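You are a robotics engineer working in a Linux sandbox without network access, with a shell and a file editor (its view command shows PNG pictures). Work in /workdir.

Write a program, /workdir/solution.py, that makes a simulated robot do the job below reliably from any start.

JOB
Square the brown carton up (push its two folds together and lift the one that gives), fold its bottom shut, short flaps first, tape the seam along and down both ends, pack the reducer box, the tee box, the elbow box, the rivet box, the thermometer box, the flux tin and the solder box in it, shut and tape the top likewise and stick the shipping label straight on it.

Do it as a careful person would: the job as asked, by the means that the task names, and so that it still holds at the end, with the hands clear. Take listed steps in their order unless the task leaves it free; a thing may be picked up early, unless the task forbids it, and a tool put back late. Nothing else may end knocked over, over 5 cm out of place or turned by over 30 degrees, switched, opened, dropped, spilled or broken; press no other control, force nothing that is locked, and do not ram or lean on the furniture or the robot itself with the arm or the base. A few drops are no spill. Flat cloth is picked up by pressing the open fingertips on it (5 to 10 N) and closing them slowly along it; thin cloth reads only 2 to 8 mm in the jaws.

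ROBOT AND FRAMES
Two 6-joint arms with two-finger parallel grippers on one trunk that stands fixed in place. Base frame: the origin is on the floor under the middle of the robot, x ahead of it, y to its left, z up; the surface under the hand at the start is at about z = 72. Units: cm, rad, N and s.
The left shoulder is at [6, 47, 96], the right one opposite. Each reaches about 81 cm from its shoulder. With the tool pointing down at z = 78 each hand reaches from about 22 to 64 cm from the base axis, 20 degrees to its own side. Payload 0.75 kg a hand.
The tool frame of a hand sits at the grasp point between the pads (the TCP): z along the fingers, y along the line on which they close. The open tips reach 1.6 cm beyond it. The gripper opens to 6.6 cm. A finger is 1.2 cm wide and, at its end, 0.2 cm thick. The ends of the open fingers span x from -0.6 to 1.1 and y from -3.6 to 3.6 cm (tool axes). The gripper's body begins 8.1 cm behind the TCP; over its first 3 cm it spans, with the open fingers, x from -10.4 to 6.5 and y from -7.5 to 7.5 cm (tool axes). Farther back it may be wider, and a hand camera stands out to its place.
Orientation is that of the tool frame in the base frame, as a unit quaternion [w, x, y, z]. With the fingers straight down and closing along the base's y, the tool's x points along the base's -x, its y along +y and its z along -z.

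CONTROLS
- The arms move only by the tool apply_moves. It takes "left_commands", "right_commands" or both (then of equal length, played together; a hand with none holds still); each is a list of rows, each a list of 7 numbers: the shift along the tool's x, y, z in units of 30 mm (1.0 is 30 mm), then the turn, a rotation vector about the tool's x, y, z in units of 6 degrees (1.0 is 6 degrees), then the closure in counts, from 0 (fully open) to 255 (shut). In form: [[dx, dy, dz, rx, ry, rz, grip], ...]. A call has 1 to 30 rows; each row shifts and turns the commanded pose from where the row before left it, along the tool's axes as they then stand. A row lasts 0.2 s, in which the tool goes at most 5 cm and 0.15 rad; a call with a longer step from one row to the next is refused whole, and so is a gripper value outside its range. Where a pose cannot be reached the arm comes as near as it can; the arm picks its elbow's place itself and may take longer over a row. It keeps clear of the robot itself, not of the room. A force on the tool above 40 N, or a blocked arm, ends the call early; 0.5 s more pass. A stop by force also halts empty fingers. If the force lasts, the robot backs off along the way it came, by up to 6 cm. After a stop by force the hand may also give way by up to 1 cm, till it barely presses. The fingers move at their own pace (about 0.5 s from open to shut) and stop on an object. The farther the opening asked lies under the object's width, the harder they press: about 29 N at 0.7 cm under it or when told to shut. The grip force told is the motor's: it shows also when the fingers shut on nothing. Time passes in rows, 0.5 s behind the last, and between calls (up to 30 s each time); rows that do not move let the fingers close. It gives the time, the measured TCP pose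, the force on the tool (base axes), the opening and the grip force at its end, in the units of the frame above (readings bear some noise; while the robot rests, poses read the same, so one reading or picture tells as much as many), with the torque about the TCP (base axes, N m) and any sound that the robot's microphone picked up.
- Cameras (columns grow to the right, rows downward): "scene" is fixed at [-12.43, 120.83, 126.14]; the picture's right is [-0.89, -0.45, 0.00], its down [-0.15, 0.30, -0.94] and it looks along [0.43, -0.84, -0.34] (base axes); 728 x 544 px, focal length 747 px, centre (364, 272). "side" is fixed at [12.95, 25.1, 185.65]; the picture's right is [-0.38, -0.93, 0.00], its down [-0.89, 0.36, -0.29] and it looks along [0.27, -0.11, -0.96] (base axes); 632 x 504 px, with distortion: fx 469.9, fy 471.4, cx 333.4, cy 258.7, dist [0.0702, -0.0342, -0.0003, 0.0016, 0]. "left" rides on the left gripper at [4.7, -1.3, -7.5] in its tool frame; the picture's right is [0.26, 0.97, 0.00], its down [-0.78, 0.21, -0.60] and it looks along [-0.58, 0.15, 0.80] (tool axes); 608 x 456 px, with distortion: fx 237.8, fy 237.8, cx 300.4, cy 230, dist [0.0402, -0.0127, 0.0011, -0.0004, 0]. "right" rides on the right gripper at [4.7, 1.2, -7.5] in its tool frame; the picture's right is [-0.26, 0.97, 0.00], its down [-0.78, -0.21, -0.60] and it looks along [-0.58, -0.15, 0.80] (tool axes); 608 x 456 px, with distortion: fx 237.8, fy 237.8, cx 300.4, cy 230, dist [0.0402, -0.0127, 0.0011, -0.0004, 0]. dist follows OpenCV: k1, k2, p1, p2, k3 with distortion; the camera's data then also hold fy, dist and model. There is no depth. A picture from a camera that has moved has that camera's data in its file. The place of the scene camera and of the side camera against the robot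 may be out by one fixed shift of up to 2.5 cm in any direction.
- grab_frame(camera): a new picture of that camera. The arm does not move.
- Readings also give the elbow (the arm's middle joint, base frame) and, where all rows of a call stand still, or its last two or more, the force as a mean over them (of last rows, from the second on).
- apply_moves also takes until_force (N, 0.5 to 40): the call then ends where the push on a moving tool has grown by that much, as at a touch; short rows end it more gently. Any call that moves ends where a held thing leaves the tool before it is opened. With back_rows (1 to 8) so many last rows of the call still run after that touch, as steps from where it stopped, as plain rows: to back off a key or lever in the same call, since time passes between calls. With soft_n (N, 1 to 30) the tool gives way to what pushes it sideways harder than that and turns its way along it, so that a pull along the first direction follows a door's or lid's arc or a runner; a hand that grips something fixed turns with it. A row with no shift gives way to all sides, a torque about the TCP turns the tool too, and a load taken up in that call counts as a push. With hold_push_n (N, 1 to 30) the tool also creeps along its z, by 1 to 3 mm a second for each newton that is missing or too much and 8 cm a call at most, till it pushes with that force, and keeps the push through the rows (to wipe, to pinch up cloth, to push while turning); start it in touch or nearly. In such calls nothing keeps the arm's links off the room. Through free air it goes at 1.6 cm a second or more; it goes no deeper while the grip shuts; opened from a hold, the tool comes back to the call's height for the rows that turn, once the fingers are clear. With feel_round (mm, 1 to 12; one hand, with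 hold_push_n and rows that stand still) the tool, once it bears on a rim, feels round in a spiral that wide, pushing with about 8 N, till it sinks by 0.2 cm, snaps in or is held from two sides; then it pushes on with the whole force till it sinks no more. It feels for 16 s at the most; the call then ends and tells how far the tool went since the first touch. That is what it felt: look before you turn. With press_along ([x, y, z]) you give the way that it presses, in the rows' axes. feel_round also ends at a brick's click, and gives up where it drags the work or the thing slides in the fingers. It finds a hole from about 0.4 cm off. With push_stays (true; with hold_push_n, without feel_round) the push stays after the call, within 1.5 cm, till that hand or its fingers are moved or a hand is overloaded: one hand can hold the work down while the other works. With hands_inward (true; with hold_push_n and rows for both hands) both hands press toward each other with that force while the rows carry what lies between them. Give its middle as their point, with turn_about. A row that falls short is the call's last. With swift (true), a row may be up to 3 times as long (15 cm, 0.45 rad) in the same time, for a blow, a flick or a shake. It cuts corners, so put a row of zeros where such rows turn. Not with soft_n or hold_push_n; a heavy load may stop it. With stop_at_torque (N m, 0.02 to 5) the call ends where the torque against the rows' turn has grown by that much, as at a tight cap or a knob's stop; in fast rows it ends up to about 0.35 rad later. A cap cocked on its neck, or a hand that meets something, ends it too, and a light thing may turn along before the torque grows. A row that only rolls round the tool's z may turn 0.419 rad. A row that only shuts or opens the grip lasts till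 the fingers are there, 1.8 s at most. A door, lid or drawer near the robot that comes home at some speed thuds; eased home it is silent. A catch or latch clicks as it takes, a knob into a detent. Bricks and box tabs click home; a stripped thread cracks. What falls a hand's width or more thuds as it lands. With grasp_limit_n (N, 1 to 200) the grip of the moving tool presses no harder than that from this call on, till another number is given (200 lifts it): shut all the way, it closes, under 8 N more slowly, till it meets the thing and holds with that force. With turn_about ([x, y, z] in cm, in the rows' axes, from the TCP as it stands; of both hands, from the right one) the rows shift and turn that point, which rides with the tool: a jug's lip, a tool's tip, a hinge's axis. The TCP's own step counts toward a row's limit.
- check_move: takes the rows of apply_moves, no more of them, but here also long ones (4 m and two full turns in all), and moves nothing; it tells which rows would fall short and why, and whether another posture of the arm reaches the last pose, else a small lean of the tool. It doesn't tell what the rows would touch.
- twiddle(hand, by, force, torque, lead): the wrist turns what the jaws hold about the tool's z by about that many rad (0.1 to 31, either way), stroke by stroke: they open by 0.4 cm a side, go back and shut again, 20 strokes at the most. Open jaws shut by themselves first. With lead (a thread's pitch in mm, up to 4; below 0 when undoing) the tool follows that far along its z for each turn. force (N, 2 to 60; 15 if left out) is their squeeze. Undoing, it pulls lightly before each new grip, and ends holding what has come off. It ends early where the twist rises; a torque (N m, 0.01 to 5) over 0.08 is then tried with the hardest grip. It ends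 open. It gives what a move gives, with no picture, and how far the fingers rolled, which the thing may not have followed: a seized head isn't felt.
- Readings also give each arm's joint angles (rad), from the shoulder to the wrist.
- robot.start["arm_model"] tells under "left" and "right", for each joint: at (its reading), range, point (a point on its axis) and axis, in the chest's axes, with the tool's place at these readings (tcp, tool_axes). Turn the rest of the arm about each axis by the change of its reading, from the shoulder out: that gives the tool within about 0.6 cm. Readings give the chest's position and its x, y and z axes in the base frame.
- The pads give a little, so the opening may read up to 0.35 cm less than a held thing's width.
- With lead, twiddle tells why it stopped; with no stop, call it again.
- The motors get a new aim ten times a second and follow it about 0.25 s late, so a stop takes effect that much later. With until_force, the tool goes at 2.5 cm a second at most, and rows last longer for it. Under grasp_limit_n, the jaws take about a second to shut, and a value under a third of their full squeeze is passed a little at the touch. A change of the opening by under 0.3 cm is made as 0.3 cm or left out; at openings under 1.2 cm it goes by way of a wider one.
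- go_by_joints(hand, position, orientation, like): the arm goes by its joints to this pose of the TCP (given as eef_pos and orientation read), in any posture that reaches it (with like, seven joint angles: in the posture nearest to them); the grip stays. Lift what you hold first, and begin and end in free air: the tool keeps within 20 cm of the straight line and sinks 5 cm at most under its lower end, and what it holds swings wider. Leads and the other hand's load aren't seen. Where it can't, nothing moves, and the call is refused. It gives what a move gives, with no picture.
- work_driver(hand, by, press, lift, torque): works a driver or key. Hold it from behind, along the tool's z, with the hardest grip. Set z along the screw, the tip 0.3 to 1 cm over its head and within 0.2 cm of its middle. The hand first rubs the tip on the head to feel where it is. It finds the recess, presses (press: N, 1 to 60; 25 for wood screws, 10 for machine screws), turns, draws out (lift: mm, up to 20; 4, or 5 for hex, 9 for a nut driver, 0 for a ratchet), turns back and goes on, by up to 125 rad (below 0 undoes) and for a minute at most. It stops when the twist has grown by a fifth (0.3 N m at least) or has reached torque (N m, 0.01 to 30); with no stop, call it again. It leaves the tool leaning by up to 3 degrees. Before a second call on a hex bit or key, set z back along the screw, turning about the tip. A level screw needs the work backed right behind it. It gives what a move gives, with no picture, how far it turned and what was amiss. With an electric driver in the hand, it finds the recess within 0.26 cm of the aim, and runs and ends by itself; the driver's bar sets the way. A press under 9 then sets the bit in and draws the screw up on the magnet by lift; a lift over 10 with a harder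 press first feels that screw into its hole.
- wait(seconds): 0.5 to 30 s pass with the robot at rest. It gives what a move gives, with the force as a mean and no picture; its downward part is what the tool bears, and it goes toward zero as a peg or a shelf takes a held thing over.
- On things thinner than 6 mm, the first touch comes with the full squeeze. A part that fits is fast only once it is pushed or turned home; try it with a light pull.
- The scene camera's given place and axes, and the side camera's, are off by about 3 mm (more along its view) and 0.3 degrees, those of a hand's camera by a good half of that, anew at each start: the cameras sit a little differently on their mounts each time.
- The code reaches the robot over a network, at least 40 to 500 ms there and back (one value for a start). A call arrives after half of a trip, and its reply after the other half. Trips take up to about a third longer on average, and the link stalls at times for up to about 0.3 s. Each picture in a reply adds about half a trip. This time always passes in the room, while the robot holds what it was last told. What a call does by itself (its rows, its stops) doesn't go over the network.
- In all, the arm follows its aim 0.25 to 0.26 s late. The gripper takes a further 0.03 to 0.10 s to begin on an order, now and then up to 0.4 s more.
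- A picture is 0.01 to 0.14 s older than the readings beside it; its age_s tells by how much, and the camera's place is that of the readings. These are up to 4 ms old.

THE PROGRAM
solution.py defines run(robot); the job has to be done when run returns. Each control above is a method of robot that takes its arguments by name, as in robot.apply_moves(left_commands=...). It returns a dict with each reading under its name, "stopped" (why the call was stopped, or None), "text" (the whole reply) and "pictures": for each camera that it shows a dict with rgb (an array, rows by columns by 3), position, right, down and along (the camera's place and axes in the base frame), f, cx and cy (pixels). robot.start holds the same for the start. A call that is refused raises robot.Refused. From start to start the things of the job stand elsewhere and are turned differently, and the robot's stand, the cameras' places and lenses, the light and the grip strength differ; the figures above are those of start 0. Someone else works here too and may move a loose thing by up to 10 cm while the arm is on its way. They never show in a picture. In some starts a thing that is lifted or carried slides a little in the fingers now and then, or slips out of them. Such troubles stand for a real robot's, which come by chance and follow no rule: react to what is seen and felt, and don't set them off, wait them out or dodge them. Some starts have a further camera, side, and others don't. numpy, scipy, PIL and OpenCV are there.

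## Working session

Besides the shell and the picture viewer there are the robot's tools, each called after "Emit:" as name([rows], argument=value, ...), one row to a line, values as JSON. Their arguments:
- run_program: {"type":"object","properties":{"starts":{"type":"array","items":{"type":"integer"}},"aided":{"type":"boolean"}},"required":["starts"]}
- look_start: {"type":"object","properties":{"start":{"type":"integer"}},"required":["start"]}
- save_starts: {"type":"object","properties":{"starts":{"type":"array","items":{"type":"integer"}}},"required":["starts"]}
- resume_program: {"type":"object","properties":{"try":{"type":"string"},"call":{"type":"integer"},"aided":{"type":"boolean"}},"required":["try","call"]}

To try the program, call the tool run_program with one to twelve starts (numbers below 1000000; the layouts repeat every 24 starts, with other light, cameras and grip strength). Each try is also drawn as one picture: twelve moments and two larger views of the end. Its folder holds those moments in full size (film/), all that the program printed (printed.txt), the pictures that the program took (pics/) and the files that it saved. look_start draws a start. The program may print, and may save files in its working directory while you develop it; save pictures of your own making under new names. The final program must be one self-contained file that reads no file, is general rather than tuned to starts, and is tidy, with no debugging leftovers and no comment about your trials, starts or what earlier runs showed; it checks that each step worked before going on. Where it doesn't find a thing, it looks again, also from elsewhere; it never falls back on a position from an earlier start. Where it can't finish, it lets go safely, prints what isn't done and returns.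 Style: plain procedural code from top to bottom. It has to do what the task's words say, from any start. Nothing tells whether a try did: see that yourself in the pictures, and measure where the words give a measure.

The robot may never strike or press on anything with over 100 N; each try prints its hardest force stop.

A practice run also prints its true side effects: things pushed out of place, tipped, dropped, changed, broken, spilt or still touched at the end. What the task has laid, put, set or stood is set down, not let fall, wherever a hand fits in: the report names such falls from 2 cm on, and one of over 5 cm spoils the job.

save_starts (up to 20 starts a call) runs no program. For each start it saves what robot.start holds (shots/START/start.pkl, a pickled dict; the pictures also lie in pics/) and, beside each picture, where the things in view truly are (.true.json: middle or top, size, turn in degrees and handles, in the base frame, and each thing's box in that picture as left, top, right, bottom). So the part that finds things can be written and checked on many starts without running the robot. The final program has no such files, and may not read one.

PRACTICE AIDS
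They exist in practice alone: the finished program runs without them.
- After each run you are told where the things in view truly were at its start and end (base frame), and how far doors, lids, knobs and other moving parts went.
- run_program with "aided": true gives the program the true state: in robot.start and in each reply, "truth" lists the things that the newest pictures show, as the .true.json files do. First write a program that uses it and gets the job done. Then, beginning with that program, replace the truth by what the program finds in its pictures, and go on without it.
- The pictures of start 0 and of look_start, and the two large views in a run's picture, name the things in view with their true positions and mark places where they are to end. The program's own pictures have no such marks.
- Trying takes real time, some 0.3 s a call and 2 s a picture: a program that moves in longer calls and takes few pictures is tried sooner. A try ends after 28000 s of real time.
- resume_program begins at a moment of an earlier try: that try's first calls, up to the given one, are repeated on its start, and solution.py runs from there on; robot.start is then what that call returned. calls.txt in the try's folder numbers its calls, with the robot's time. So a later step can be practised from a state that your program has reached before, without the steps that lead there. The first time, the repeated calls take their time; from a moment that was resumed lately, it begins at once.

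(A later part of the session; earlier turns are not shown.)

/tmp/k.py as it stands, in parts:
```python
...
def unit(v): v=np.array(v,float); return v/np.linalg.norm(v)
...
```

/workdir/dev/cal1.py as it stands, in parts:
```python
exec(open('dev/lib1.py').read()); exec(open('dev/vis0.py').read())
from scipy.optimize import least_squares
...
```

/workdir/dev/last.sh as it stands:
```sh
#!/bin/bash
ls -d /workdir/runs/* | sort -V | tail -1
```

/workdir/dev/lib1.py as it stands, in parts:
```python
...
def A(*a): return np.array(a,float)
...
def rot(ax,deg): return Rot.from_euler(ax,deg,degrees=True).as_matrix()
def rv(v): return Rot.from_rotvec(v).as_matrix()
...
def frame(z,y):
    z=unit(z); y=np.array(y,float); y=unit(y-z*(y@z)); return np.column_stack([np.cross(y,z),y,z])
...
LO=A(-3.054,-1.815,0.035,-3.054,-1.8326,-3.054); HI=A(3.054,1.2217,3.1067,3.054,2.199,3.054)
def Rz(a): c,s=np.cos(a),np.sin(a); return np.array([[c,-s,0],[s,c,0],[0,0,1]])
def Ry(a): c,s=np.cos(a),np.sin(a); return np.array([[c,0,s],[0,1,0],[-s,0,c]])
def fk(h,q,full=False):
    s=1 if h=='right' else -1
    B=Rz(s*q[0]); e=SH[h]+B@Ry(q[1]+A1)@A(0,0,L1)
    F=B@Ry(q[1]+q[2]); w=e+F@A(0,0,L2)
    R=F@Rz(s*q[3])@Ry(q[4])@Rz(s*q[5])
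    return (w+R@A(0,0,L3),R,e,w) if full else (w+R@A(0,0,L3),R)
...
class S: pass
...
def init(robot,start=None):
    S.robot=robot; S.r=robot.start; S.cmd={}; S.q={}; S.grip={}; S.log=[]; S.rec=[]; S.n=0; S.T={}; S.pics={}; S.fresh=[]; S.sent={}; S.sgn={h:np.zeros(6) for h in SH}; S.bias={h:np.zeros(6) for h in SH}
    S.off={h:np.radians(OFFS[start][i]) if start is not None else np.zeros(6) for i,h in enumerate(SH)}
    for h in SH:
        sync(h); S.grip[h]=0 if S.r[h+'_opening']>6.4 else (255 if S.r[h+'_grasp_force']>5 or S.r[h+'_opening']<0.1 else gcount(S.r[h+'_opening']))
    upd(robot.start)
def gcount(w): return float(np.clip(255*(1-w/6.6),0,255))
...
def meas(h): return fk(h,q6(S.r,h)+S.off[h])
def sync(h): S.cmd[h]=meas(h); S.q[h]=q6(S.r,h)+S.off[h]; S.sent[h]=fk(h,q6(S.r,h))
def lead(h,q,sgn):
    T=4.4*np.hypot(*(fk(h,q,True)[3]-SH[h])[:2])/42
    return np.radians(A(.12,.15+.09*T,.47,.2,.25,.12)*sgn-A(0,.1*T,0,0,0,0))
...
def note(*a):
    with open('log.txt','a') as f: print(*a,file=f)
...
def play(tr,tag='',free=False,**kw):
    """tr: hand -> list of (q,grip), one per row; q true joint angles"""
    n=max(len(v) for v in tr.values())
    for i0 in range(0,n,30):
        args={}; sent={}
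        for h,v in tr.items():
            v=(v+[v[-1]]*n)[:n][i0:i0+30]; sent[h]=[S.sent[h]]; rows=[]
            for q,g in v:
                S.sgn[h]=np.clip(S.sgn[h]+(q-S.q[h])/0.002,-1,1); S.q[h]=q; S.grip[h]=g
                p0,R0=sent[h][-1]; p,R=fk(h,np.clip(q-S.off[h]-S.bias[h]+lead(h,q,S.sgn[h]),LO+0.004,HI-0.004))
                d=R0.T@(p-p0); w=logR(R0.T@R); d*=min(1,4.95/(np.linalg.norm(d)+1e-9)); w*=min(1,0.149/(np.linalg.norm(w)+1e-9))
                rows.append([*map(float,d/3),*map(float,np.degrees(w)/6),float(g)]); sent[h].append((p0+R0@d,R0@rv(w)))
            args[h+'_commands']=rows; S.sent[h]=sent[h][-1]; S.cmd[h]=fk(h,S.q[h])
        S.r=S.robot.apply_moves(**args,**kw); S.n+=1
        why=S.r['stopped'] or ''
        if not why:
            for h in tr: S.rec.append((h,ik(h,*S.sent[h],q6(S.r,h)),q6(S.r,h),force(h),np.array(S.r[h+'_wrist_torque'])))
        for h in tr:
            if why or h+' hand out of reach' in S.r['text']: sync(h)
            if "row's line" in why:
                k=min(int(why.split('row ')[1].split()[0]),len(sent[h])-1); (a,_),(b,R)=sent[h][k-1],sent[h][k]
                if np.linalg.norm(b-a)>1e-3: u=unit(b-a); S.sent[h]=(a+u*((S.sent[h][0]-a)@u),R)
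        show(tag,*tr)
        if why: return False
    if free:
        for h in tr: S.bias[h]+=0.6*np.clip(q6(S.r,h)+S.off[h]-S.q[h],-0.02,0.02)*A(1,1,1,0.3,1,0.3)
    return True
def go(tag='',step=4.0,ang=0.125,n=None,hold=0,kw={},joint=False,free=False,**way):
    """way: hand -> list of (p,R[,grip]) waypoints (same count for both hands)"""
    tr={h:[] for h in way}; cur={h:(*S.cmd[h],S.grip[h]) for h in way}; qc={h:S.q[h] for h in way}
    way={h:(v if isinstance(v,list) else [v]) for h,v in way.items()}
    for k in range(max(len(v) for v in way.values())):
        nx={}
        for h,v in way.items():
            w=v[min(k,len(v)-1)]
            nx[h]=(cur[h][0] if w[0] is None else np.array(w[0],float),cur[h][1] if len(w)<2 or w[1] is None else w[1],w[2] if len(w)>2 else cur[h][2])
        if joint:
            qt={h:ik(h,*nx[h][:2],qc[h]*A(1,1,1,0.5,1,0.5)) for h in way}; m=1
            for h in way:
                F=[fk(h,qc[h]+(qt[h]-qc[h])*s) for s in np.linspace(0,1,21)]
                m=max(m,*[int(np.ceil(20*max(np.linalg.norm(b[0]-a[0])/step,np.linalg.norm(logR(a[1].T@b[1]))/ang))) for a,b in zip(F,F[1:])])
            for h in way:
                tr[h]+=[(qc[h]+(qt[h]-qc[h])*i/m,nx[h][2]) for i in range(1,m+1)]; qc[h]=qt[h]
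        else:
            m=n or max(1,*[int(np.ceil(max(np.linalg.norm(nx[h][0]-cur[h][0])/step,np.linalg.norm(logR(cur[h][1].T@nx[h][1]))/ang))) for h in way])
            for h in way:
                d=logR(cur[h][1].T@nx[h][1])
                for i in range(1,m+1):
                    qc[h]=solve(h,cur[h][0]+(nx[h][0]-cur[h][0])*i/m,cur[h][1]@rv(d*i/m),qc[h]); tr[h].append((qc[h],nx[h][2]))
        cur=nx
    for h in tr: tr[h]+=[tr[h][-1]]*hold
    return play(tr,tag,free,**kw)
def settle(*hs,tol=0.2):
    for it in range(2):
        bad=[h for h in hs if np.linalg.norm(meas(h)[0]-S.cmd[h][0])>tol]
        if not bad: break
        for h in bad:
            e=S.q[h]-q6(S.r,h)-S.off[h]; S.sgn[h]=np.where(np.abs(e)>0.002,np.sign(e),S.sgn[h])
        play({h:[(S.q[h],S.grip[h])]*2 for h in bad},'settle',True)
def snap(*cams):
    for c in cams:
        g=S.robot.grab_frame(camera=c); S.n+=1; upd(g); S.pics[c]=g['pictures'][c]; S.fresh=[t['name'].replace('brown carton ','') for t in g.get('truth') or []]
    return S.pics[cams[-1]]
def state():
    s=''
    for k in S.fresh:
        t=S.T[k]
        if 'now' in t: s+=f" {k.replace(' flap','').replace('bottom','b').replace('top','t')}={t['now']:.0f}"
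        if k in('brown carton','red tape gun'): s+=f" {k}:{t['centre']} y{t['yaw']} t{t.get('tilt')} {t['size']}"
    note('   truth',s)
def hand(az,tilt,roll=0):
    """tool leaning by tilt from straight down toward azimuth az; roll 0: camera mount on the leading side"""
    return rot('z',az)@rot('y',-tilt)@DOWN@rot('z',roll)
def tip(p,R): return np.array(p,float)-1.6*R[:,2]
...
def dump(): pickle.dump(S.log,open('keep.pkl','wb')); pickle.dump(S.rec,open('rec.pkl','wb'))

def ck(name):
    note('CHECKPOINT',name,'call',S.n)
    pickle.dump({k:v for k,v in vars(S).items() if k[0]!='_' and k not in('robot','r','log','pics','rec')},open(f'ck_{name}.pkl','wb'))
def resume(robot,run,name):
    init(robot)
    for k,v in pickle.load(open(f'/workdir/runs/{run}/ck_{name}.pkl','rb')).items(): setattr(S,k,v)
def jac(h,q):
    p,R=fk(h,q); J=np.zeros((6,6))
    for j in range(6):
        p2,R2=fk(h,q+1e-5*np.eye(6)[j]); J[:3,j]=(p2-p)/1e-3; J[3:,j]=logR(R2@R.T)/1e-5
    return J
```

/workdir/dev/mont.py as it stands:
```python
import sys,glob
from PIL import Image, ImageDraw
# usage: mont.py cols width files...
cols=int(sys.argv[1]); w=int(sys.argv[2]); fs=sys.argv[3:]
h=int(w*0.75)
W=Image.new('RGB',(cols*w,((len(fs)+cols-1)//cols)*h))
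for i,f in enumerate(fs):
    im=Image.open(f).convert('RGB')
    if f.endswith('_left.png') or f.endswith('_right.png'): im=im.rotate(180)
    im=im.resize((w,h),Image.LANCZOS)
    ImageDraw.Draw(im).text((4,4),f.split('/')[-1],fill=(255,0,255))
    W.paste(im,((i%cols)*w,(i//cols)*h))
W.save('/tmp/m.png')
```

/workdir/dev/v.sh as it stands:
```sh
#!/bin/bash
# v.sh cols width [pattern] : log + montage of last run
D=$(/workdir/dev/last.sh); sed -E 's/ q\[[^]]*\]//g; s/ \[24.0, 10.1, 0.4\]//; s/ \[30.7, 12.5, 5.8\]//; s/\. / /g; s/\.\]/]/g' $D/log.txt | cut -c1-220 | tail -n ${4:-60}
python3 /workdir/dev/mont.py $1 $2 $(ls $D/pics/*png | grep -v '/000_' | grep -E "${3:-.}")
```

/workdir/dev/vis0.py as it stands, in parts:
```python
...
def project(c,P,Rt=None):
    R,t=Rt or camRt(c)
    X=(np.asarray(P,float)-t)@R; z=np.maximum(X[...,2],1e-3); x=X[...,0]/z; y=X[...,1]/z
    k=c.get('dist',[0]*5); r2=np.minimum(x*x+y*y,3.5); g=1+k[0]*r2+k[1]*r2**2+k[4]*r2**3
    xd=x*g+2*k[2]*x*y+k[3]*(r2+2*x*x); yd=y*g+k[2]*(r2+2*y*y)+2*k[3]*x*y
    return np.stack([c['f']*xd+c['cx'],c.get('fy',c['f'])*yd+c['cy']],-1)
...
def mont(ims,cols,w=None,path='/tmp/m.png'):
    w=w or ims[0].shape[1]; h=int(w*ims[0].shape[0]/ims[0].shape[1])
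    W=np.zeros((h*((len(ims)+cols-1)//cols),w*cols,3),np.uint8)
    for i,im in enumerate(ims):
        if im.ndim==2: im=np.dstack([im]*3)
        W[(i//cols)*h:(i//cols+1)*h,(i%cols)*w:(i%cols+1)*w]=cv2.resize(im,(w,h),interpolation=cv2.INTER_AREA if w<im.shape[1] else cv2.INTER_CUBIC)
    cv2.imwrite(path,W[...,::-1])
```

View /tmp/m.png

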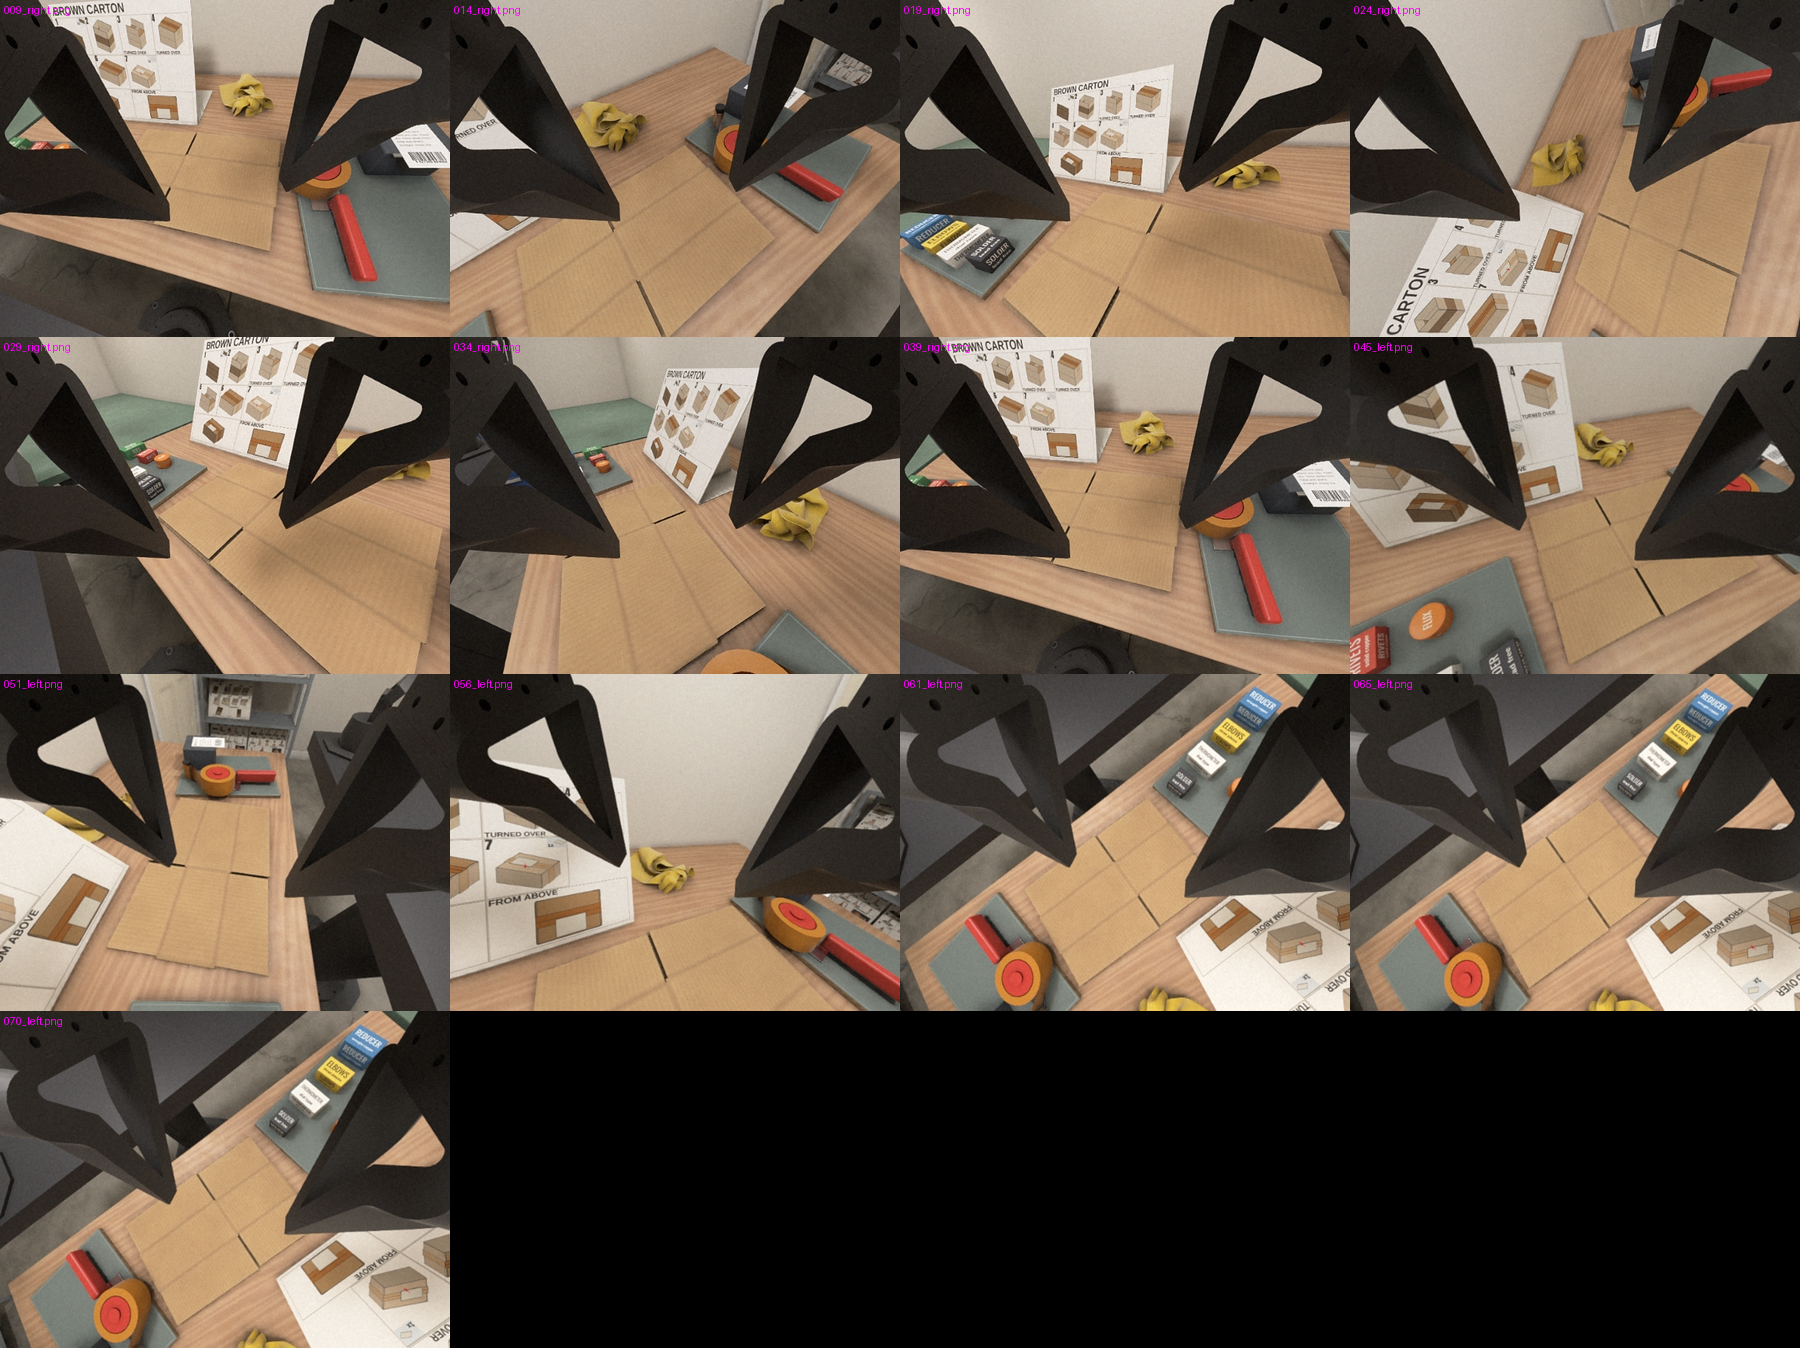

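```bash
cd /workdir; python3 - <<'E'
s=open('dev/lib1.py').read()
s=s.replace("p,R=fk(h,np.clip(q-S.off[h]-S.bias[h]+lead(h,q,S.sgn[h]),LO+0.004,HI-0.004))",
 "S.push[h]=f; p,R=fk(h,np.clip(q-S.off[h]-S.bias[h]+lead(h,q,S.sgn[h])+(GIVE*(jac(h,q)[:3].T@f) if f.any() else 0),LO+0.004,HI-0.004))")
s=s.replace("for q,g in v:","for q,g,f in v:")
s=s.replace("def sync(h): ","def sync(h): S.push[h]=np.zeros(3); ")
s=s.replace("S.log=[];","S.log=[]; S.push={};")
s=s.replace("cur={h:(*S.cmd[h],S.grip[h]) for h in way}","cur={h:(*S.cmd[h],S.grip[h],S.push[h]) for h in way}")
s=s.replace("w[2] if len(w)>2 else cur[h][2])","w[2] if len(w)>2 and w[2] is not None else cur[h][2],np.array(w[3],float) if len(w)>3 else np.zeros(3))")
s=s.replace("*i/m,nx[h][2]) for i in range(1,m+1)]","*i/m,nx[h][2],nx[h][3]) for i in range(1,m+1)]")
s=s.replace("tr[h].append((qc[h],nx[h][2]))","tr[h].append((qc[h],nx[h][2],cur[h][3]+(nx[h][3]-cur[h][3])*i/m))")
s=s.replace("m=n or max(1,*[int(np.ceil(max(","m=n or max(1,*[int(np.ceil(max(np.linalg.norm(nx[h][3]-cur[h][3])/3,")
s=s.replace("[(S.q[h],S.grip[h])]*2","[(S.q[h],S.grip[h],S.push[h])]*2")
s=s.replace("def Rz(a)","GIVE=np.radians(A(.78,.2,.17,1.5,.33,1.5))\ndef Rz(a)")
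open('dev/lib1.py','w').write(s)
E
cat > dev/e4.py <<'E'
def cart():
    c=S.T['brown carton']; C=A(*c['centre']); C[2]=72; ex=rot('z',c['yaw'])@A(1,0,0)
    return C,ex,np.cross(Z,ex),c['yaw']
def at(p,R,g=None,f=(0,0,0)): return (tip(p,R),R,g,f)
def run(robot):
    resume(robot,'012_start8','dragged')
    for tl,zl,tr,zr in [(35,0.1,0,0.7),(35,0.1,35,1.1),(35,0.1,35,0.5),(0,0.3,0,0.7)]:
        note('VARIANT',tl,zl,tr,zr)
        C,ex,ey,yaw=cart()
        Lf=C-12*ex-2.5*ey; Rf=Lf+41*ex
        def HL(t): return rv(-np.radians(t)*ey)@rv(np.radians(0)*ex)@frame(-Z,-ex)
        def HR(t): return rv(np.radians(t)*ey)@rv(np.radians(22)*ex)@frame(-Z,-ex)
        RL=HL(tl); RR=HR(tr)
        go('above',joint=True,free=True,left=at(Lf-1.2*ex+6*Z,RL),right=at(Rf+1.0*ex+6*Z,RR))
        go('low',free=True,left=at(Lf-1.2*ex+2*Z,RL),right=at(Rf+1.0*ex+2*Z,RR)); settle('left','right')
        go('down',step=0.6,left=at(Lf-1.0*ex+zl*Z,RL),right=at(Rf+0.9*ex+zr*Z,RR))
        go('in',step=0.5,left=at(Lf-0.2*ex+zl*Z,RL),right=at(Rf+0.2*ex+zr*Z,RR))
        for F,up in ((8,0),(16,0),(24,0),(24,1),(24,3)):
            go('in',step=0.5,left=at(Lf-0.2*ex+zl*Z,RL,None,F*ex),right=at(Rf+0.2*ex+(zr+up)*Z,RR,None,-F*ex))
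            if F>8: snap('scene'); state()
        go('back',step=0.8,left=[at(Lf-0.2*ex+zl*Z,RL),at(Lf-1*ex+6*Z,RL)],right=[at(Rf+0.2*ex+zr*Z,RR),at(Rf+1*ex+6*Z,RR)])
        snap('scene'); state()
    dump()
E
cat dev/lib1.py dev/e4.py > solution.py
```

```text
(no output)
```

Emit:
resume_program(try="012_start8", call=4, aided=true)

```text
start 8: the program ran to its end; ended at 105 s after 66 calls; force stops 8, the hardest at 45 N; side effects: none; picture: runs/013_start8/film.png
truly, at the start (base frame, cm): brown carton middle [45.4, 2.7, 72.2], turned -90.0 degrees; reducer box middle [32.1, 45.3, 75.2], turned 9.0 degrees; brown carton inside top [41.0, 2.7, 80.8], turned -90.0 degrees; tee box middle [42.4, 46.7, 74.8], turned 4.0 degrees; elbow box middle [33.1, 37.6, 74.6], turned 8.0 degrees; rivet box middle [43.5, 39.0, 74.5], turned 11.0 degrees; thermometer box middle [34.2, 29.9, 74.7], turned 5.0 degrees; flux tin middle [44.5, 31.2, 74.6], turned 7.0 degrees; solder box middle [35.2, 22.1, 75.0], turned 10.0 degrees; shipping label middle [54.9, -49.4, 80.7], turned -80.0 degrees; brown carton front bottom flap middle [36.1, 2.7, 72.2], turned to 0.0 degrees (shut 90.0, open 0.0); brown carton left bottom flap middle [36.4, 6.2, 72.9], turned to 0.0 degrees (shut 90.0, open 0.0); brown carton back bottom flap middle [36.1, -14.3, 73.2], turned to 0.0 degrees (shut 90.0, open 0.0); brown carton left wall middle [45.4, 6.2, 72.9], turned to 2.0 degrees (shut 90.0, open 0.0); order board middle [38.8, 34.4, 72.6], turned 7.0 degrees; brown carton back wall middle [45.5, -14.3, 73.2], turned to 178.0 degrees (shut 90.0, open 0.0)
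truly, at the end (base frame, cm): brown carton middle [40.6, 11.5, 72.2], turned -86.0 degrees; reducer box middle [32.5, 50.8, 75.2], turned 6.0 degrees; brown carton inside top [36.1, 11.3, 80.8], turned -86.0 degrees; tee box middle [42.9, 51.4, 74.8], turned 1.0 degrees; elbow box middle [33.0, 43.0, 74.6], turned 5.0 degrees; rivet box middle [43.4, 43.7, 74.5], turned 8.0 degrees; thermometer box middle [32.4, 33.4, 74.7], turned -2.0 degrees; flux tin middle [43.9, 35.9, 74.6], turned 4.0 degrees; solder box middle [31.0, 26.8, 75.4], turned 85.0 degrees; shipping label middle [54.9, -49.4, 80.7], turned -80.0 degrees; brown carton left wall middle [40.3, 15.1, 72.9], turned to 2.0 degrees (shut 90.0, open 0.0); brown carton left bottom flap middle [31.4, 14.5, 72.8], turned to 0.2 degrees (shut 90.0, open 0.0); red tape gun middle [45.2, -35.0, 76.1], turned 10.0 degrees; brown carton front bottom flap middle [31.2, 10.9, 72.2], turned to 0.1 degrees (shut 90.0, open 0.0); brown carton left top flap middle [49.3, 15.7, 72.9], turned to 0.1 degrees (shut 90.0, open 0.0); brown carton front top flap middle [49.9, 12.2, 72.2], turned to 0.2 degrees (shut 90.0, open 0.0)
truly, parts that move: brown carton front bottom flap turns from 90 (shut) to 0 (open) degrees: 0 at the start, 0 to 0.2 on the way, 0.1 at the end; brown carton left bottom flap turns from 90 (shut) to 0 (open) degrees: 0 at the start, -0.1 to 0.3 on the way, 0.2 at the end; brown carton back bottom flap turns from 90 (shut) to 0 (open) degrees: 0 at the start, 0 to 0.2 on the way, 0.2 at the end; brown carton left wall turns from 90 (shut) to 0 (open) degrees: 2 at the start, 2 to 12.3 on the way, 2 at the end; brown carton back wall turns from 90 (shut) to 0 (open) degrees: 178 at the start, 167.7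 to 178 on the way, 178 at the end; brown carton left top flap turns from 90 (shut) to 0 (open) degrees: 0 at the start, 0 to 0.1 on the way, 0.1 at the end; brown carton front top flap turns from 90 (shut) to 0 (open) degrees: 0.2 at the start, 0.2 to 0.2 on the way, 0.2 at the end
```

```bash
cd /workdir; dev/v.sh 4 400 . 100 | grep -v -E 'above|low|settle' | sed -E 's/ (left|back|front|right) [bt]=0//g; s/ back wall=[0-9]+//; s/ o0.0//g; s/red tape gun/gun/; s/brown carton/C/'
```

```text
VARIANT 35 0.1 0 0.7
[9 17] down l p[39.5 16.6 76.5] d[0 0 0] a0 F[-0 0 2] r p[38.2 -25.5 74.6] d[0 0 0] a0 F[3 2 -4] STOP row 4 (left hand): the force on the tool passed its limit at 40 N (th
[10 19] in l p[39.6 16.3 76.1] d[0 0 0] a0 F[0 -1 2] r p[38.4 -25.2 74.7] d[0 0 0] a0 F[1 0 -0] STOP row 7 (left hand): the force on the tool passed its limit at 40 N (th
[11 21] in l p[39.6 16.1 76 ] d[0 0 0] a0 F[-0 -1 3] r p[38.1 -24 74.5] d[0 0 0] a0 F[-0 -1 0] STOP row 7 (left hand): the force on the tool passed its limit at 40 N (th
[12 24] in l p[37.7 15.7 74.3] d[-0.9 -1.8 0.9] a2 F[2 5 26] r p[38.1 -24 74.6] d[0.1 0.8 0.4] a2 F[4 -7 4]
   truth  C:[41.2, 5.3, 72.2] y-91.0 t0 left wall=2 gun:[45.2, -35.0, 76.1] y10.0 t0
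[14 26] in l p[37.8 15.8 74.3] d[-0.8 -1.8 0.9] a2 F[1 14 28] r p[38 -24 74.6] d[0 0.8 0.4] a2 F[2 -15 6]
   truth  C:[41.2, 5.3, 72.2] y-91.0 t0 left wall=2 gun:[45.2, -35.0, 76.1] y10.0 t0
[16 28] in l p[37.7 15.7 74.3] d[-0.9 -1.8 0.9] a2 F[-0 15 30] r p[37.5 -23.9 75 ] d[-0.5 0.9 -0.2] a3 F[6 -10 -8]
   truth  C:[41.1, 5.2, 72.3] y-92.0 t1 left wall=2 left b=-0 gun:[45.2, -35.0, 76.1] y10.0 t0
[18 30] in l p[37.8 15.6 74.5] d[0 0 0] a0 F[0 -1 0] r p[37.6 -23.8 76.6] d[0 0 0] a0 F[-1 -0 2] STOP row 4 (left hand): the force on the tool passed its limit at 45 N (th
   truth  C:[41.1, 5.2, 72.2] y-92.0 t0 left wall=2 left b=-0 gun:[45.2, -35.0, 76.1] y10.0 t0
[20 34] back l p[37.1 18.9 77.3] d[-1.5 0.5 -2.1] a3 F[4 -2 -5] r p[37.8 -26.1 78.8] d[-0.2 -0.5 -0.7] a1 F[4 3 -4]
   truth  C:[42.1, 6.5, 72.2] y-85.0 t0 left wall=2 gun:[45.2, -35.0, 76.1] y10.0 t0
VARIANT 35 0.1 35 1.1
[24 40] down l p[38.9 20 74.8] d[0 0 0] a0 F[-1 -0 3] r p[41.6 -24.4 74.3] d[0 0 0] a0 F[0 1 -1] STOP row 4 (left hand): the force on the tool passed its limit at 42 N (th
[25 42] in l p[39.2 19.8 74.8] d[0 0 0] a0 F[1 -1 5] r p[42 -24.2 74.4] d[0 0 0] a0 F[1 2 0] STOP row 4 (left hand): the force on the tool passed its limit at 44 N (th
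[26 44] in l p[39.4 19.6 74.8] d[0 0 0] a0 F[-1 0 3] r p[41.6 -23.6 74.4] d[0 0 0] a0 F[1 -1 -0] STOP row 4 (left hand): the force on the tool passed its limit at 40 N (th
[27 46] in l p[39.1 17.9 75 ] d[0.7 -1.5 1.6] a4 F[-3 13 33] r p[41.6 -23.6 74.4] d[0 0.1 0.1] a1 F[2 -13 1]
   truth  C:[42.1, 6.5, 72.2] y-85.0 t0 left wall=2 gun:[45.2, -35.0, 76.1] y10.0 t0
[29 48] in l p[38.3 16.6 75 ] d[-0.1 -2.8 1.6] a5 F[0 11 26] r p[41.6 -23.5 74.4] d[-0 0.2 0.1] a1 F[4 -20 -0]
   truth  C:[42.1, 6.5, 72.2] y-85.0 t0 left wall=2 gun:[45.2, -35.0, 76.1] y10.0 t0
[31 50] in l p[38.3 16.5 75 ] d[-0.2 -2.9 1.6] a5 F[0 9 26] r p[41.3 -23.6 75.2] d[-0.4 0.2 -0.1] a2 F[6 -17 -6]
   truth  C:[42.1, 6.6, 72.2] y-85.0 t0 left wall=5 gun:[45.2, -35.0, 76.1] y10.0 t0
[33 52] in l p[38.3 16.3 75.1] d[-0.2 -3 1.7] a5 F[0 8 27] r p[41.2 -23.2 77.4] d[-0.5 0.5 0.1] a2 F[6 -16 -4]
   truth  C:[42.1, 6.5, 72.2] y-85.0 t0 left wall=12 gun:[45.2, -35.0, 76.1] y10.0 t0
[35 57] back l p[37.6 20.4 78.2] d[-0.8 0.2 -1.1] a1 F[4 -3 -4] r p[41.6 -24.8 79 ] d[-0.1 -0.3 -0.2] a0 F[4 2 -4]
   truth  C:[42.2, 6.7, 72.2] y-84.0 t0 gun:[45.2, -35.0, 76.1] y10.0 t0 left wall=2
VARIANT 35 0.1 35 0.5
[41 64] down l p[39.1 20.1 74.8] d[0.9 -0.2 1.4] a2 F[-8 8 31] r p[42.3 -24.2 73.8] d[0 0 0.1] a0 F[-3 -1 3]
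[42 65] in l p[39.5 19.9 74.8] d[1.1 0.4 1.4] a3 F[-14 12 34] r p[42.6 -24.1 73.7] d[0.4 -0.6 -0 ] a1 F[-6 -6 10]
[43 67] in l p[39.6 19.2 74.9] d[0 0 0] a0 F[0 -2 2] r p[42.2 -23.2 73.8] d[0 0 0] a0 F[0 1 -0] STOP row 3 (right hand): the force on the tool passed its limit at 40 N (t
[44 69] in l p[38.9 18.3 74.9] d[0.5 -1.2 1.5] a3 F[1 8 24] r p[42.1 -23.2 73.7] d[-0.2 0.3 -0 ] a1 F[2 -14 5]
   truth  C:[42.2, 6.8, 72.2] y-84.0 t0 left wall=2 gun:[45.2, -35.0, 76.1] y10.0 t0
[46 71] in l p[37.8 17 75 ] d[-0.5 -2.5 1.6] a4 F[2 5 17] r p[42 -23.2 73.7] d[-0.2 0.3 -0 ] a1 F[2 -20 5]
   truth  C:[42.2, 6.8, 72.2] y-84.0 t0 left wall=2 gun:[45.2, -35.0, 76.1] y10.0 t0
[48 73] in l p[37.7 17 75 ] d[-0.6 -2.5 1.6] a4 F[1 7 17] r p[41.6 -23.2 74.1] d[-0.7 0.3 -0.6] a2 F[6 -18 -7]
   truth  C:[42.0, 6.8, 72.3] y-85.0 t0 left wall=2 gun:[45.2, -35.0, 76.1] y10.0 t0
[50 76] in l p[37.7 17 75 ] d[-0.6 -2.5 1.6] a4 F[1 7 16] r p[41.4 -23 76.1] d[-0.8 0.5 -0.6] a3 F[6 -17 -6]
   truth  C:[42.0, 6.9, 72.9] y-85.0 t3 left wall=2 gun:[45.2, -35.0, 76.1] y10.0 t0
[52 80] back l p[38.1 20.6 79 ] d[-0.2 0.3 -0.3] a1 F[5 -3 -5] r p[41.9 -24.5 78.7] d[-0.4 -0.1 -0.5] a1 F[4 2 -5]
   truth  C:[42.1, 7.0, 72.2] y-85.0 t0 gun:[45.2, -35.0, 76.1] y10.0 t0 left wall=2
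VARIANT 0 0.3 0 0.7
[58 89] down l p[38.6 19.7 74.9] d[0.1 -0 1 ] a0 F[-14 12 25] o0.1 r p[41.6 -23 74.3] d[0 0.1 0.1] a0 F[-2 -3 3]
[59 90] in l p[38.9 19.5 74.9] d[0.3 0.6 1 ] a0 F[-13 15 26] o0.1 r p[41.7 -22.8 74.2] d[0.2 -0.4 0 ] a0 F[-4 -6 3]
[60 92] in l p[39 19.3 75 ] d[0.4 0.4 1.1] a1 F[-8 16 24] o0.1 r p[41.7 -22.8 74.2] d[0.1 -0.5 0.1] a1 F[-2 -12 4]
[61 93] in l p[36.9 15.7 74.8] d[-1.7 -3.2 0.9] a3 F[-4 4 3] r p[40 -19.5 74.4] d[-1.6 2.9 0.3] a4 F[-2 -7 1]
   truth  C:[41.0, 10.1, 72.2] y-86.0 t0 left wall=2
[63 95] in l p[36.2 14.3 75 ] d[-2.4 -4.6 1.1] a5 F[-4 4 2] r p[39.3 -18.1 74.6] d[-2.3 4.3 0.4] a6 F[-2 -6 -0]
   truth  C:[40.6, 11.5, 72.3] y-86.0 t0 left wall=2
[65 97] in l p[36.2 14.2 75 ] d[-2.3 -4.7 1.1] a5 F[-3 4 2] r p[38.8 -17.2 75.7] d[-2.7 5.2 0.6] a8 F[2 4 -4]
   truth  C:[40.6, 11.5, 72.2] y-86.0 t0 left wall=2
[67 99] in l p[36.3 14.2 75 ] d[-2.3 -4.7 1.1] a5 F[-3 4 2] r p[38.6 -17.2 77.6] d[-2.9 5.2 0.5] a7 F[4 4 -5]
   truth  C:[40.6, 11.5, 72.2] y-86.0 t0 left wall=2
[69 104] back l p[38.3 19.9 79.4] d[-0.2 0.1 -0.2] a0 F[4 -5 -5] r p[41.3 -23.4 79.1] d[-0.3 -0.2 -0.3] a1 F[2 3 -4]
   truth  C:[40.6, 11.5, 72.2] y-86.0 t0 left wall=2 gun:[45.2, -35.0, 76.1] y10.0 t0
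```

```bash
cd /workdir
cat dev/lib1.py dev/vis0.py > /tmp/k.py; cat >> /tmp/k.py <<'E'
ims=[]
for n in [0,3,5,7,9,12,14,20,21,23]:
    s=pickle.load(open(f'/workdir/shots/{n}/start.pkl','rb')); c=s['pictures']['scene']
    for h in('left','right'):
        p=np.array(s[h+'_eef_pos']); uv=project(c,p+A(0,0,6)); d=np.linalg.norm(p-np.array(c['position'])); v=unit(p-np.array(c['position']))
        r=int(13*c['f']/d)
        if r<uv[0]<c['rgb'].shape[1]-r and r<uv[1]<c['rgb'].shape[0]-r and abs(v[1])>0.85 and r>60:
            im=c['rgb'][int(uv[1])-r:int(uv[1])+r,int(uv[0])-r:int(uv[0])+r]
            im=(255*(im/255.)**0.55).astype(np.uint8); ims.append(im); print(n,h,v,r)
mont(ims[:6],3,400)
E
python3 /tmp/k.py
```

```text
0 right [ 0.31 -0.94 -0.14] 73
3 right [ 0.15 -0.98 -0.13] 85
5 right [ 0.26 -0.89 -0.38] 73
7 right [ 0.05 -0.99 -0.13] 83
9 right [ 0.27 -0.95 -0.17] 84
12 right [ 0.16 -0.98 -0.12] 96
21 left [ 0.32 -0.94 -0.1 ] 93
21 right [ 0.24 -0.96 -0.1 ] 69
23 right [ 0.13 -0.97 -0.21] 75
```

View /tmp/m.png

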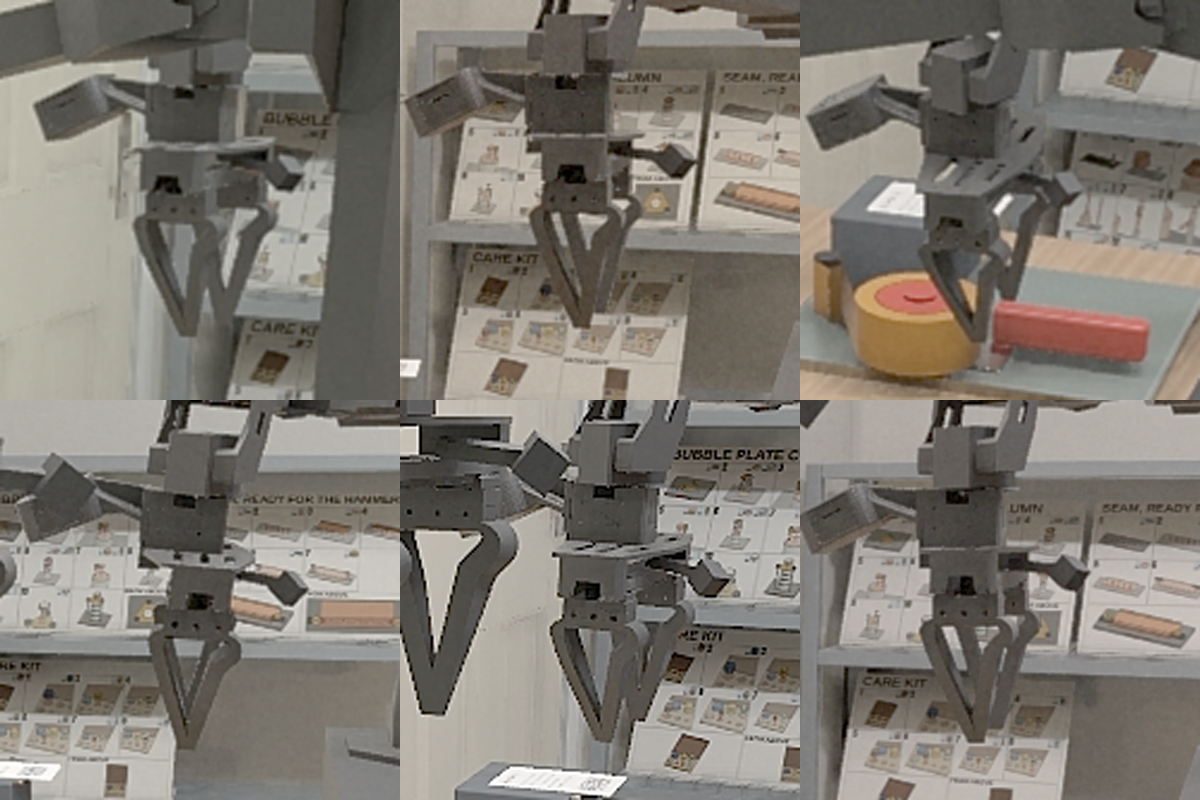

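```bash
cd /workdir; python3 - <<'E'
s=open('dev/lib1.py').read()
s=s.replace("    n=max(len(v) for v in tr.values())\n","""    n=max(len(v) for v in tr.values())
    for h,v in tr.items():
        w=min((clear(h,*fk(h,q),6.6*(1-g/255))+(i,) for i,(q,g,f) in enumerate(v)))
        if w[0]<0.3: note(f'   CLEAR {h} {w[0]:.1f} {w[1]} row {w[2]}')
""")
s=s.replace("S.log=[];","S.log=[]; S.obst={};")
s+='''
def grid(*ax): return np.stack(np.meshgrid(*ax,indexing='ij'),-1).reshape(-1,3)
def handpts(h,w):
    P=[(a*(0.6+0.36*min(s,6)),b*(w/2+c*(0.2+0.4*min(s,6))),1.6-s) for s in (0,1,2,3,4,5,6,8) for a in(-1,1) for b in(-1,1) for c in(0,1)]
    cy=1.2 if h=='right' else -1.3
    return np.vstack([P,grid([-2.3,2.3],np.linspace(-7.5,7.5,7),[-8.1,-10.5]),grid([-2.5,2.5],[-3,3],[-12,-15,-18,-21]),
        grid([4.4,6.6],[cy-1,cy+1],[-7,-9]),grid([-6,-8.5,-10.8],[-2.2,2.2],[-10.3,-13.5])])
def boxdist(P,b):
    c,R,s=b; d=np.abs((P-c)@R)-np.array(s)/2
    return np.linalg.norm(np.maximum(d,0),axis=1)+np.minimum(d.max(1),0)
def clear(h,p,R,w,obst=None):
    P=handpts(h,w)@R.T+p
    return min([(P[64:,2].min()-72,'table')]+[(boxdist(P,b).min(),k) for k,b in (obst or S.obst).items()])
ITEMS=['reducer box','tee box','elbow box','rivet box','thermometer box','flux tin','solder box']
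def obstacles():
    for k in ITEMS+['order board','tape board']:
        if k in S.T: t=S.T[k]; S.obst[k]=(A(*t['centre']),rot('z',t['yaw']),t['size'])
    if 'red tape gun' in S.T:
        t=S.T['red tape gun']; R=rot('z',t['yaw']); c=A(*t['centre'])
        S.obst['roll']=(c+R@A(1.5,1,0),R,(9.5,10.5,5.8)); S.obst['handle']=(c+R@A(-9.4,-1.8,0),R,(12,3.4,3.4))
    S.obst['platform']=(A(-10,0,70),np.eye(3),(54,130,16))
'''
open('dev/lib1.py','w').write(s)
E
python3 - <<'E'
import json,glob
seen={}
for f in glob.glob('/workdir/shots/8/pics/*.true.json')+glob.glob('/workdir/shots/1*/pics/*.true.json'):
    for t in json.load(open(f))['things']:
        if 'carton' not in t['name'] and t['name'] not in seen: seen[t['name']]=(f,t)
for k,(f,t) in sorted(seen.items()): print(f.split('/')[3],{a:b for a,b in t.items() if a!='box'})
E
cat > dev/e4.py <<'E'
def cart():
    c=S.T['brown carton']; C=A(*c['centre']); C[2]=72; ex=rot('z',c['yaw'])@A(1,0,0)
    return C,ex,np.cross(Z,ex),c['yaw']
def at(p,R,g=None,f=(0,0,0)): return (tip(p,R),R,g,f)
def run(robot):
    resume(robot,'012_start8','dragged'); S.obst={}; obstacles()
    C,ex,ey,yaw=cart()
    Lf=C-12*ex-2*ey; Rf=Lf+41*ex
    def HL(t): return hand(yaw,t)
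    def HR(t): return rv(np.radians(t)*ey)@rv(np.radians(22)*ex)@frame(-Z,-ex)
    RL=HL(18); RR=HR(30); zl=0.35; zr=1.1
    go('above',joint=True,free=True,left=at(Lf-1.2*ex+6*Z,RL,gcount(4)),right=at(Rf+1.0*ex+6*Z,RR))
    go('low',free=True,left=at(Lf-1.2*ex+2*Z,RL),right=at(Rf+1.0*ex+2*Z,RR)); settle('left','right')
    go('down',step=0.6,left=at(Lf-1.2*ex+zl*Z,RL),right=at(Rf+0.9*ex+zr*Z,RR))
    Lf=Lf-0.6*ex; Rf=Rf+0.2*ex
    go('in',step=0.5,left=at(Lf+zl*Z,RL),right=at(Rf+zr*Z,RR))
    for th,F in ((2,10),(2,18),(6,18),(12,14),(20,8),(35,4),(50,3),(65,2),(80,1),(90,1),(100,1),(110,1),(90,1)):
        t=np.radians(th); sh=min(8.5,17*(1-np.cos(t))*0.9)
        RL=HL(np.interp(th,[35,80],[18,44])); RR=HR(np.interp(th,[20,90],[30,45]))
        go(f'th{th}',step=0.6,left=at(Lf+sh*ex+np.interp(th,[35,80],[zl,0.8])*Z,RL,None,F*ex),right=at(Rf+(sh-17*(1-np.cos(t)))*ex+(zr-0.6+17*np.sin(t))*Z,RR,None,-F*ex))
        if F!=10: snap('scene'); state()
    ck('square')
    go('off',step=0.5,right=(S.cmd['right'][0]+5*ex+1*Z,))
    snap('scene'); state()
    S.r=robot.wait(seconds=5); S.n+=1
    snap('scene','side'); state()
    dump()
E
cat dev/lib1.py dev/e4.py > solution.py
cat > dev/l.sh <<'E'
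#!/bin/bash
# l.sh cols width pattern nlines : short log
/workdir/dev/v.sh $1 $2 "${3:-.}" ${4:-100} | grep -v -E '\] (above|low|settle) ' | sed -E 's/ (left|back|front|right) [bt]=-?0//g; s/ back wall=[0-9]+//; s/ o0.0//g; s/red tape gun/gun/; s/brown carton/C/; s/the force on the tool passed its limit at//'
E
chmod +x dev/l.sh
```

```text
8 {'name': 'elbow box', 'centre': [33.1, 37.6, 74.6], 'size': [6.6, 4.2, 2.8], 'yaw': 8.0, 'tilt': 0, 'foot_top_z': [73.2, 76.0]}
8 {'name': 'flux tin', 'centre': [44.5, 31.2, 74.6], 'size': [4.4, 4.4, 2.8], 'yaw': 7.0, 'tilt': 0, 'foot_top_z': [73.2, 76.0]}
8 {'name': 'order board', 'centre': [38.8, 34.4, 72.6], 'size': [21.0, 32.0, 1.2], 'yaw': 7.0, 'tilt': 0, 'foot_top_z': [72.0, 73.2]}
8 {'name': 'reducer box', 'centre': [32.1, 45.3, 75.2], 'size': [7.2, 4.6, 4.0], 'yaw': 9.0, 'tilt': 0, 'foot_top_z': [73.2, 77.2]}
8 {'name': 'rivet box', 'centre': [43.5, 39.0, 74.5], 'size': [5.2, 3.6, 2.6], 'yaw': 11.0, 'tilt': 0, 'foot_top_z': [73.2, 75.8]}
8 {'name': 'shipping label', 'centre': [54.9, -49.4, 80.7], 'size': [7.6, 11.4, 0.0], 'yaw': -80.0, 'tilt': 0, 'foot_top_z': [80.6, 80.8]}
8 {'name': 'solder box', 'centre': [35.2, 22.1, 75.0], 'size': [4.8, 4.4, 3.6], 'yaw': 10.0, 'tilt': 0, 'foot_top_z': [73.2, 76.8]}
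8 {'name': 'tee box', 'centre': [42.4, 46.7, 74.8], 'size': [7.0, 4.4, 3.2], 'yaw': 4.0, 'tilt': 0, 'foot_top_z': [73.2, 76.4]}
8 {'name': 'thermometer box', 'centre': [34.2, 29.9, 74.7], 'size': [7.4, 4.4, 3.0], 'yaw': 5.0, 'tilt': 0, 'foot_top_z': [73.2, 76.2]}
```

Emit:
resume_program(try="012_start8", call=4, aided=true)

```text
start 8: the program ran to its end; ended at 62 s after 36 calls; force stops 0; side effects: none; picture: runs/014_start8/film.png
truly, at the start (base frame, cm): brown carton middle [45.4, 2.7, 72.2], turned -90.0 degrees; reducer box middle [32.1, 45.3, 75.2], turned 9.0 degrees; brown carton inside top [41.0, 2.7, 80.8], turned -90.0 degrees; tee box middle [42.4, 46.7, 74.8], turned 4.0 degrees; elbow box middle [33.1, 37.6, 74.6], turned 8.0 degrees; rivet box middle [43.5, 39.0, 74.5], turned 11.0 degrees; thermometer box middle [34.2, 29.9, 74.7], turned 5.0 degrees; flux tin middle [44.5, 31.2, 74.6], turned 7.0 degrees; solder box middle [35.2, 22.1, 75.0], turned 10.0 degrees; shipping label middle [54.9, -49.4, 80.7], turned -80.0 degrees; brown carton front bottom flap middle [36.1, 2.7, 72.2], turned to 0.0 degrees (shut 90.0, open 0.0); brown carton left bottom flap middle [36.4, 6.2, 72.9], turned to 0.0 degrees (shut 90.0, open 0.0); brown carton back bottom flap middle [36.1, -14.3, 73.2], turned to 0.0 degrees (shut 90.0, open 0.0); brown carton left wall middle [45.4, 6.2, 72.9], turned to 2.0 degrees (shut 90.0, open 0.0); order board middle [38.8, 34.4, 72.6], turned 7.0 degrees; brown carton back wall middle [45.5, -14.3, 73.2], turned to 178.0 degrees (shut 90.0, open 0.0)
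truly, at the end (base frame, cm): brown carton middle [43.0, -2.5, 72.2], turned -90.0 degrees; reducer box middle [32.1, 45.3, 75.2], turned 9.0 degrees; brown carton inside top [38.5, -2.5, 80.8], turned -90.0 degrees; tee box middle [42.4, 46.7, 74.8], turned 4.0 degrees; elbow box middle [33.2, 37.6, 74.6], turned 8.0 degrees; rivet box middle [43.5, 39.0, 74.5], turned 11.0 degrees; thermometer box middle [34.2, 29.9, 74.7], turned 5.0 degrees; flux tin middle [44.5, 31.2, 74.6], turned 7.0 degrees; solder box middle [35.0, 22.9, 75.0], turned 13.0 degrees; shipping label middle [54.9, -49.4, 80.7], turned -80.0 degrees; brown carton left wall middle [42.9, 2.8, 77.6], turned to 36.6 degrees (shut 90.0, open 0.0); brown carton left bottom flap middle [34.0, 2.7, 77.6], turned to 0.0 degrees (shut 90.0, open 0.0); brown carton back bottom flap middle [33.7, -16.2, 82.7], turned to 0.0 degrees (shut 90.0, open 0.0); brown carton back wall middle [43.1, -16.1, 82.7], turned to 143.4 degrees (shut 90.0, open 0.0); brown carton left top flap middle [51.9, 2.9, 77.6], turned to 0.0 degrees (shut 90.0, open 0.0); brown carton front bottom flap middle [33.6, -2.6, 72.2], turned to 0.1 degrees (shut 90.0, open 0.0)
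truly, parts that move: brown carton front bottom flap turns from 90 (shut) to 0 (open) degrees: 0 at the start, 0 to 0.1 on the way, 0.1 at the end; brown carton left bottom flap turns from 90 (shut) to 0 (open) degrees: 0 at the start, 0 to 0 on the way, 0 at the end; brown carton back bottom flap turns from 90 (shut) to 0 (open) degrees: 0 at the start, 0 to 0 on the way, 0 at the end; brown carton left wall turns from 90 (shut) to 0 (open) degrees: 2 at the start, 2 to 97 on the way, 36.6 at the end; brown carton back wall turns from 90 (shut) to 0 (open) degrees: 178 at the start, 83 to 178 on the way, 143.4 at the end; brown carton left top flap turns from 90 (shut) to 0 (open) degrees: 0 at the start, 0 to 0 on the way, 0 at the end; brown carton right wall turns from 90 (shut) to 0 (open) degrees: 74.8 at the start, 74.8 to 97 on the way, 84.3 at the end; brown carton right bottom flap turns from 90 (shut) to 0 (open) degrees: -0 at the start, -0 to -0 on the way, -0 at the end
```

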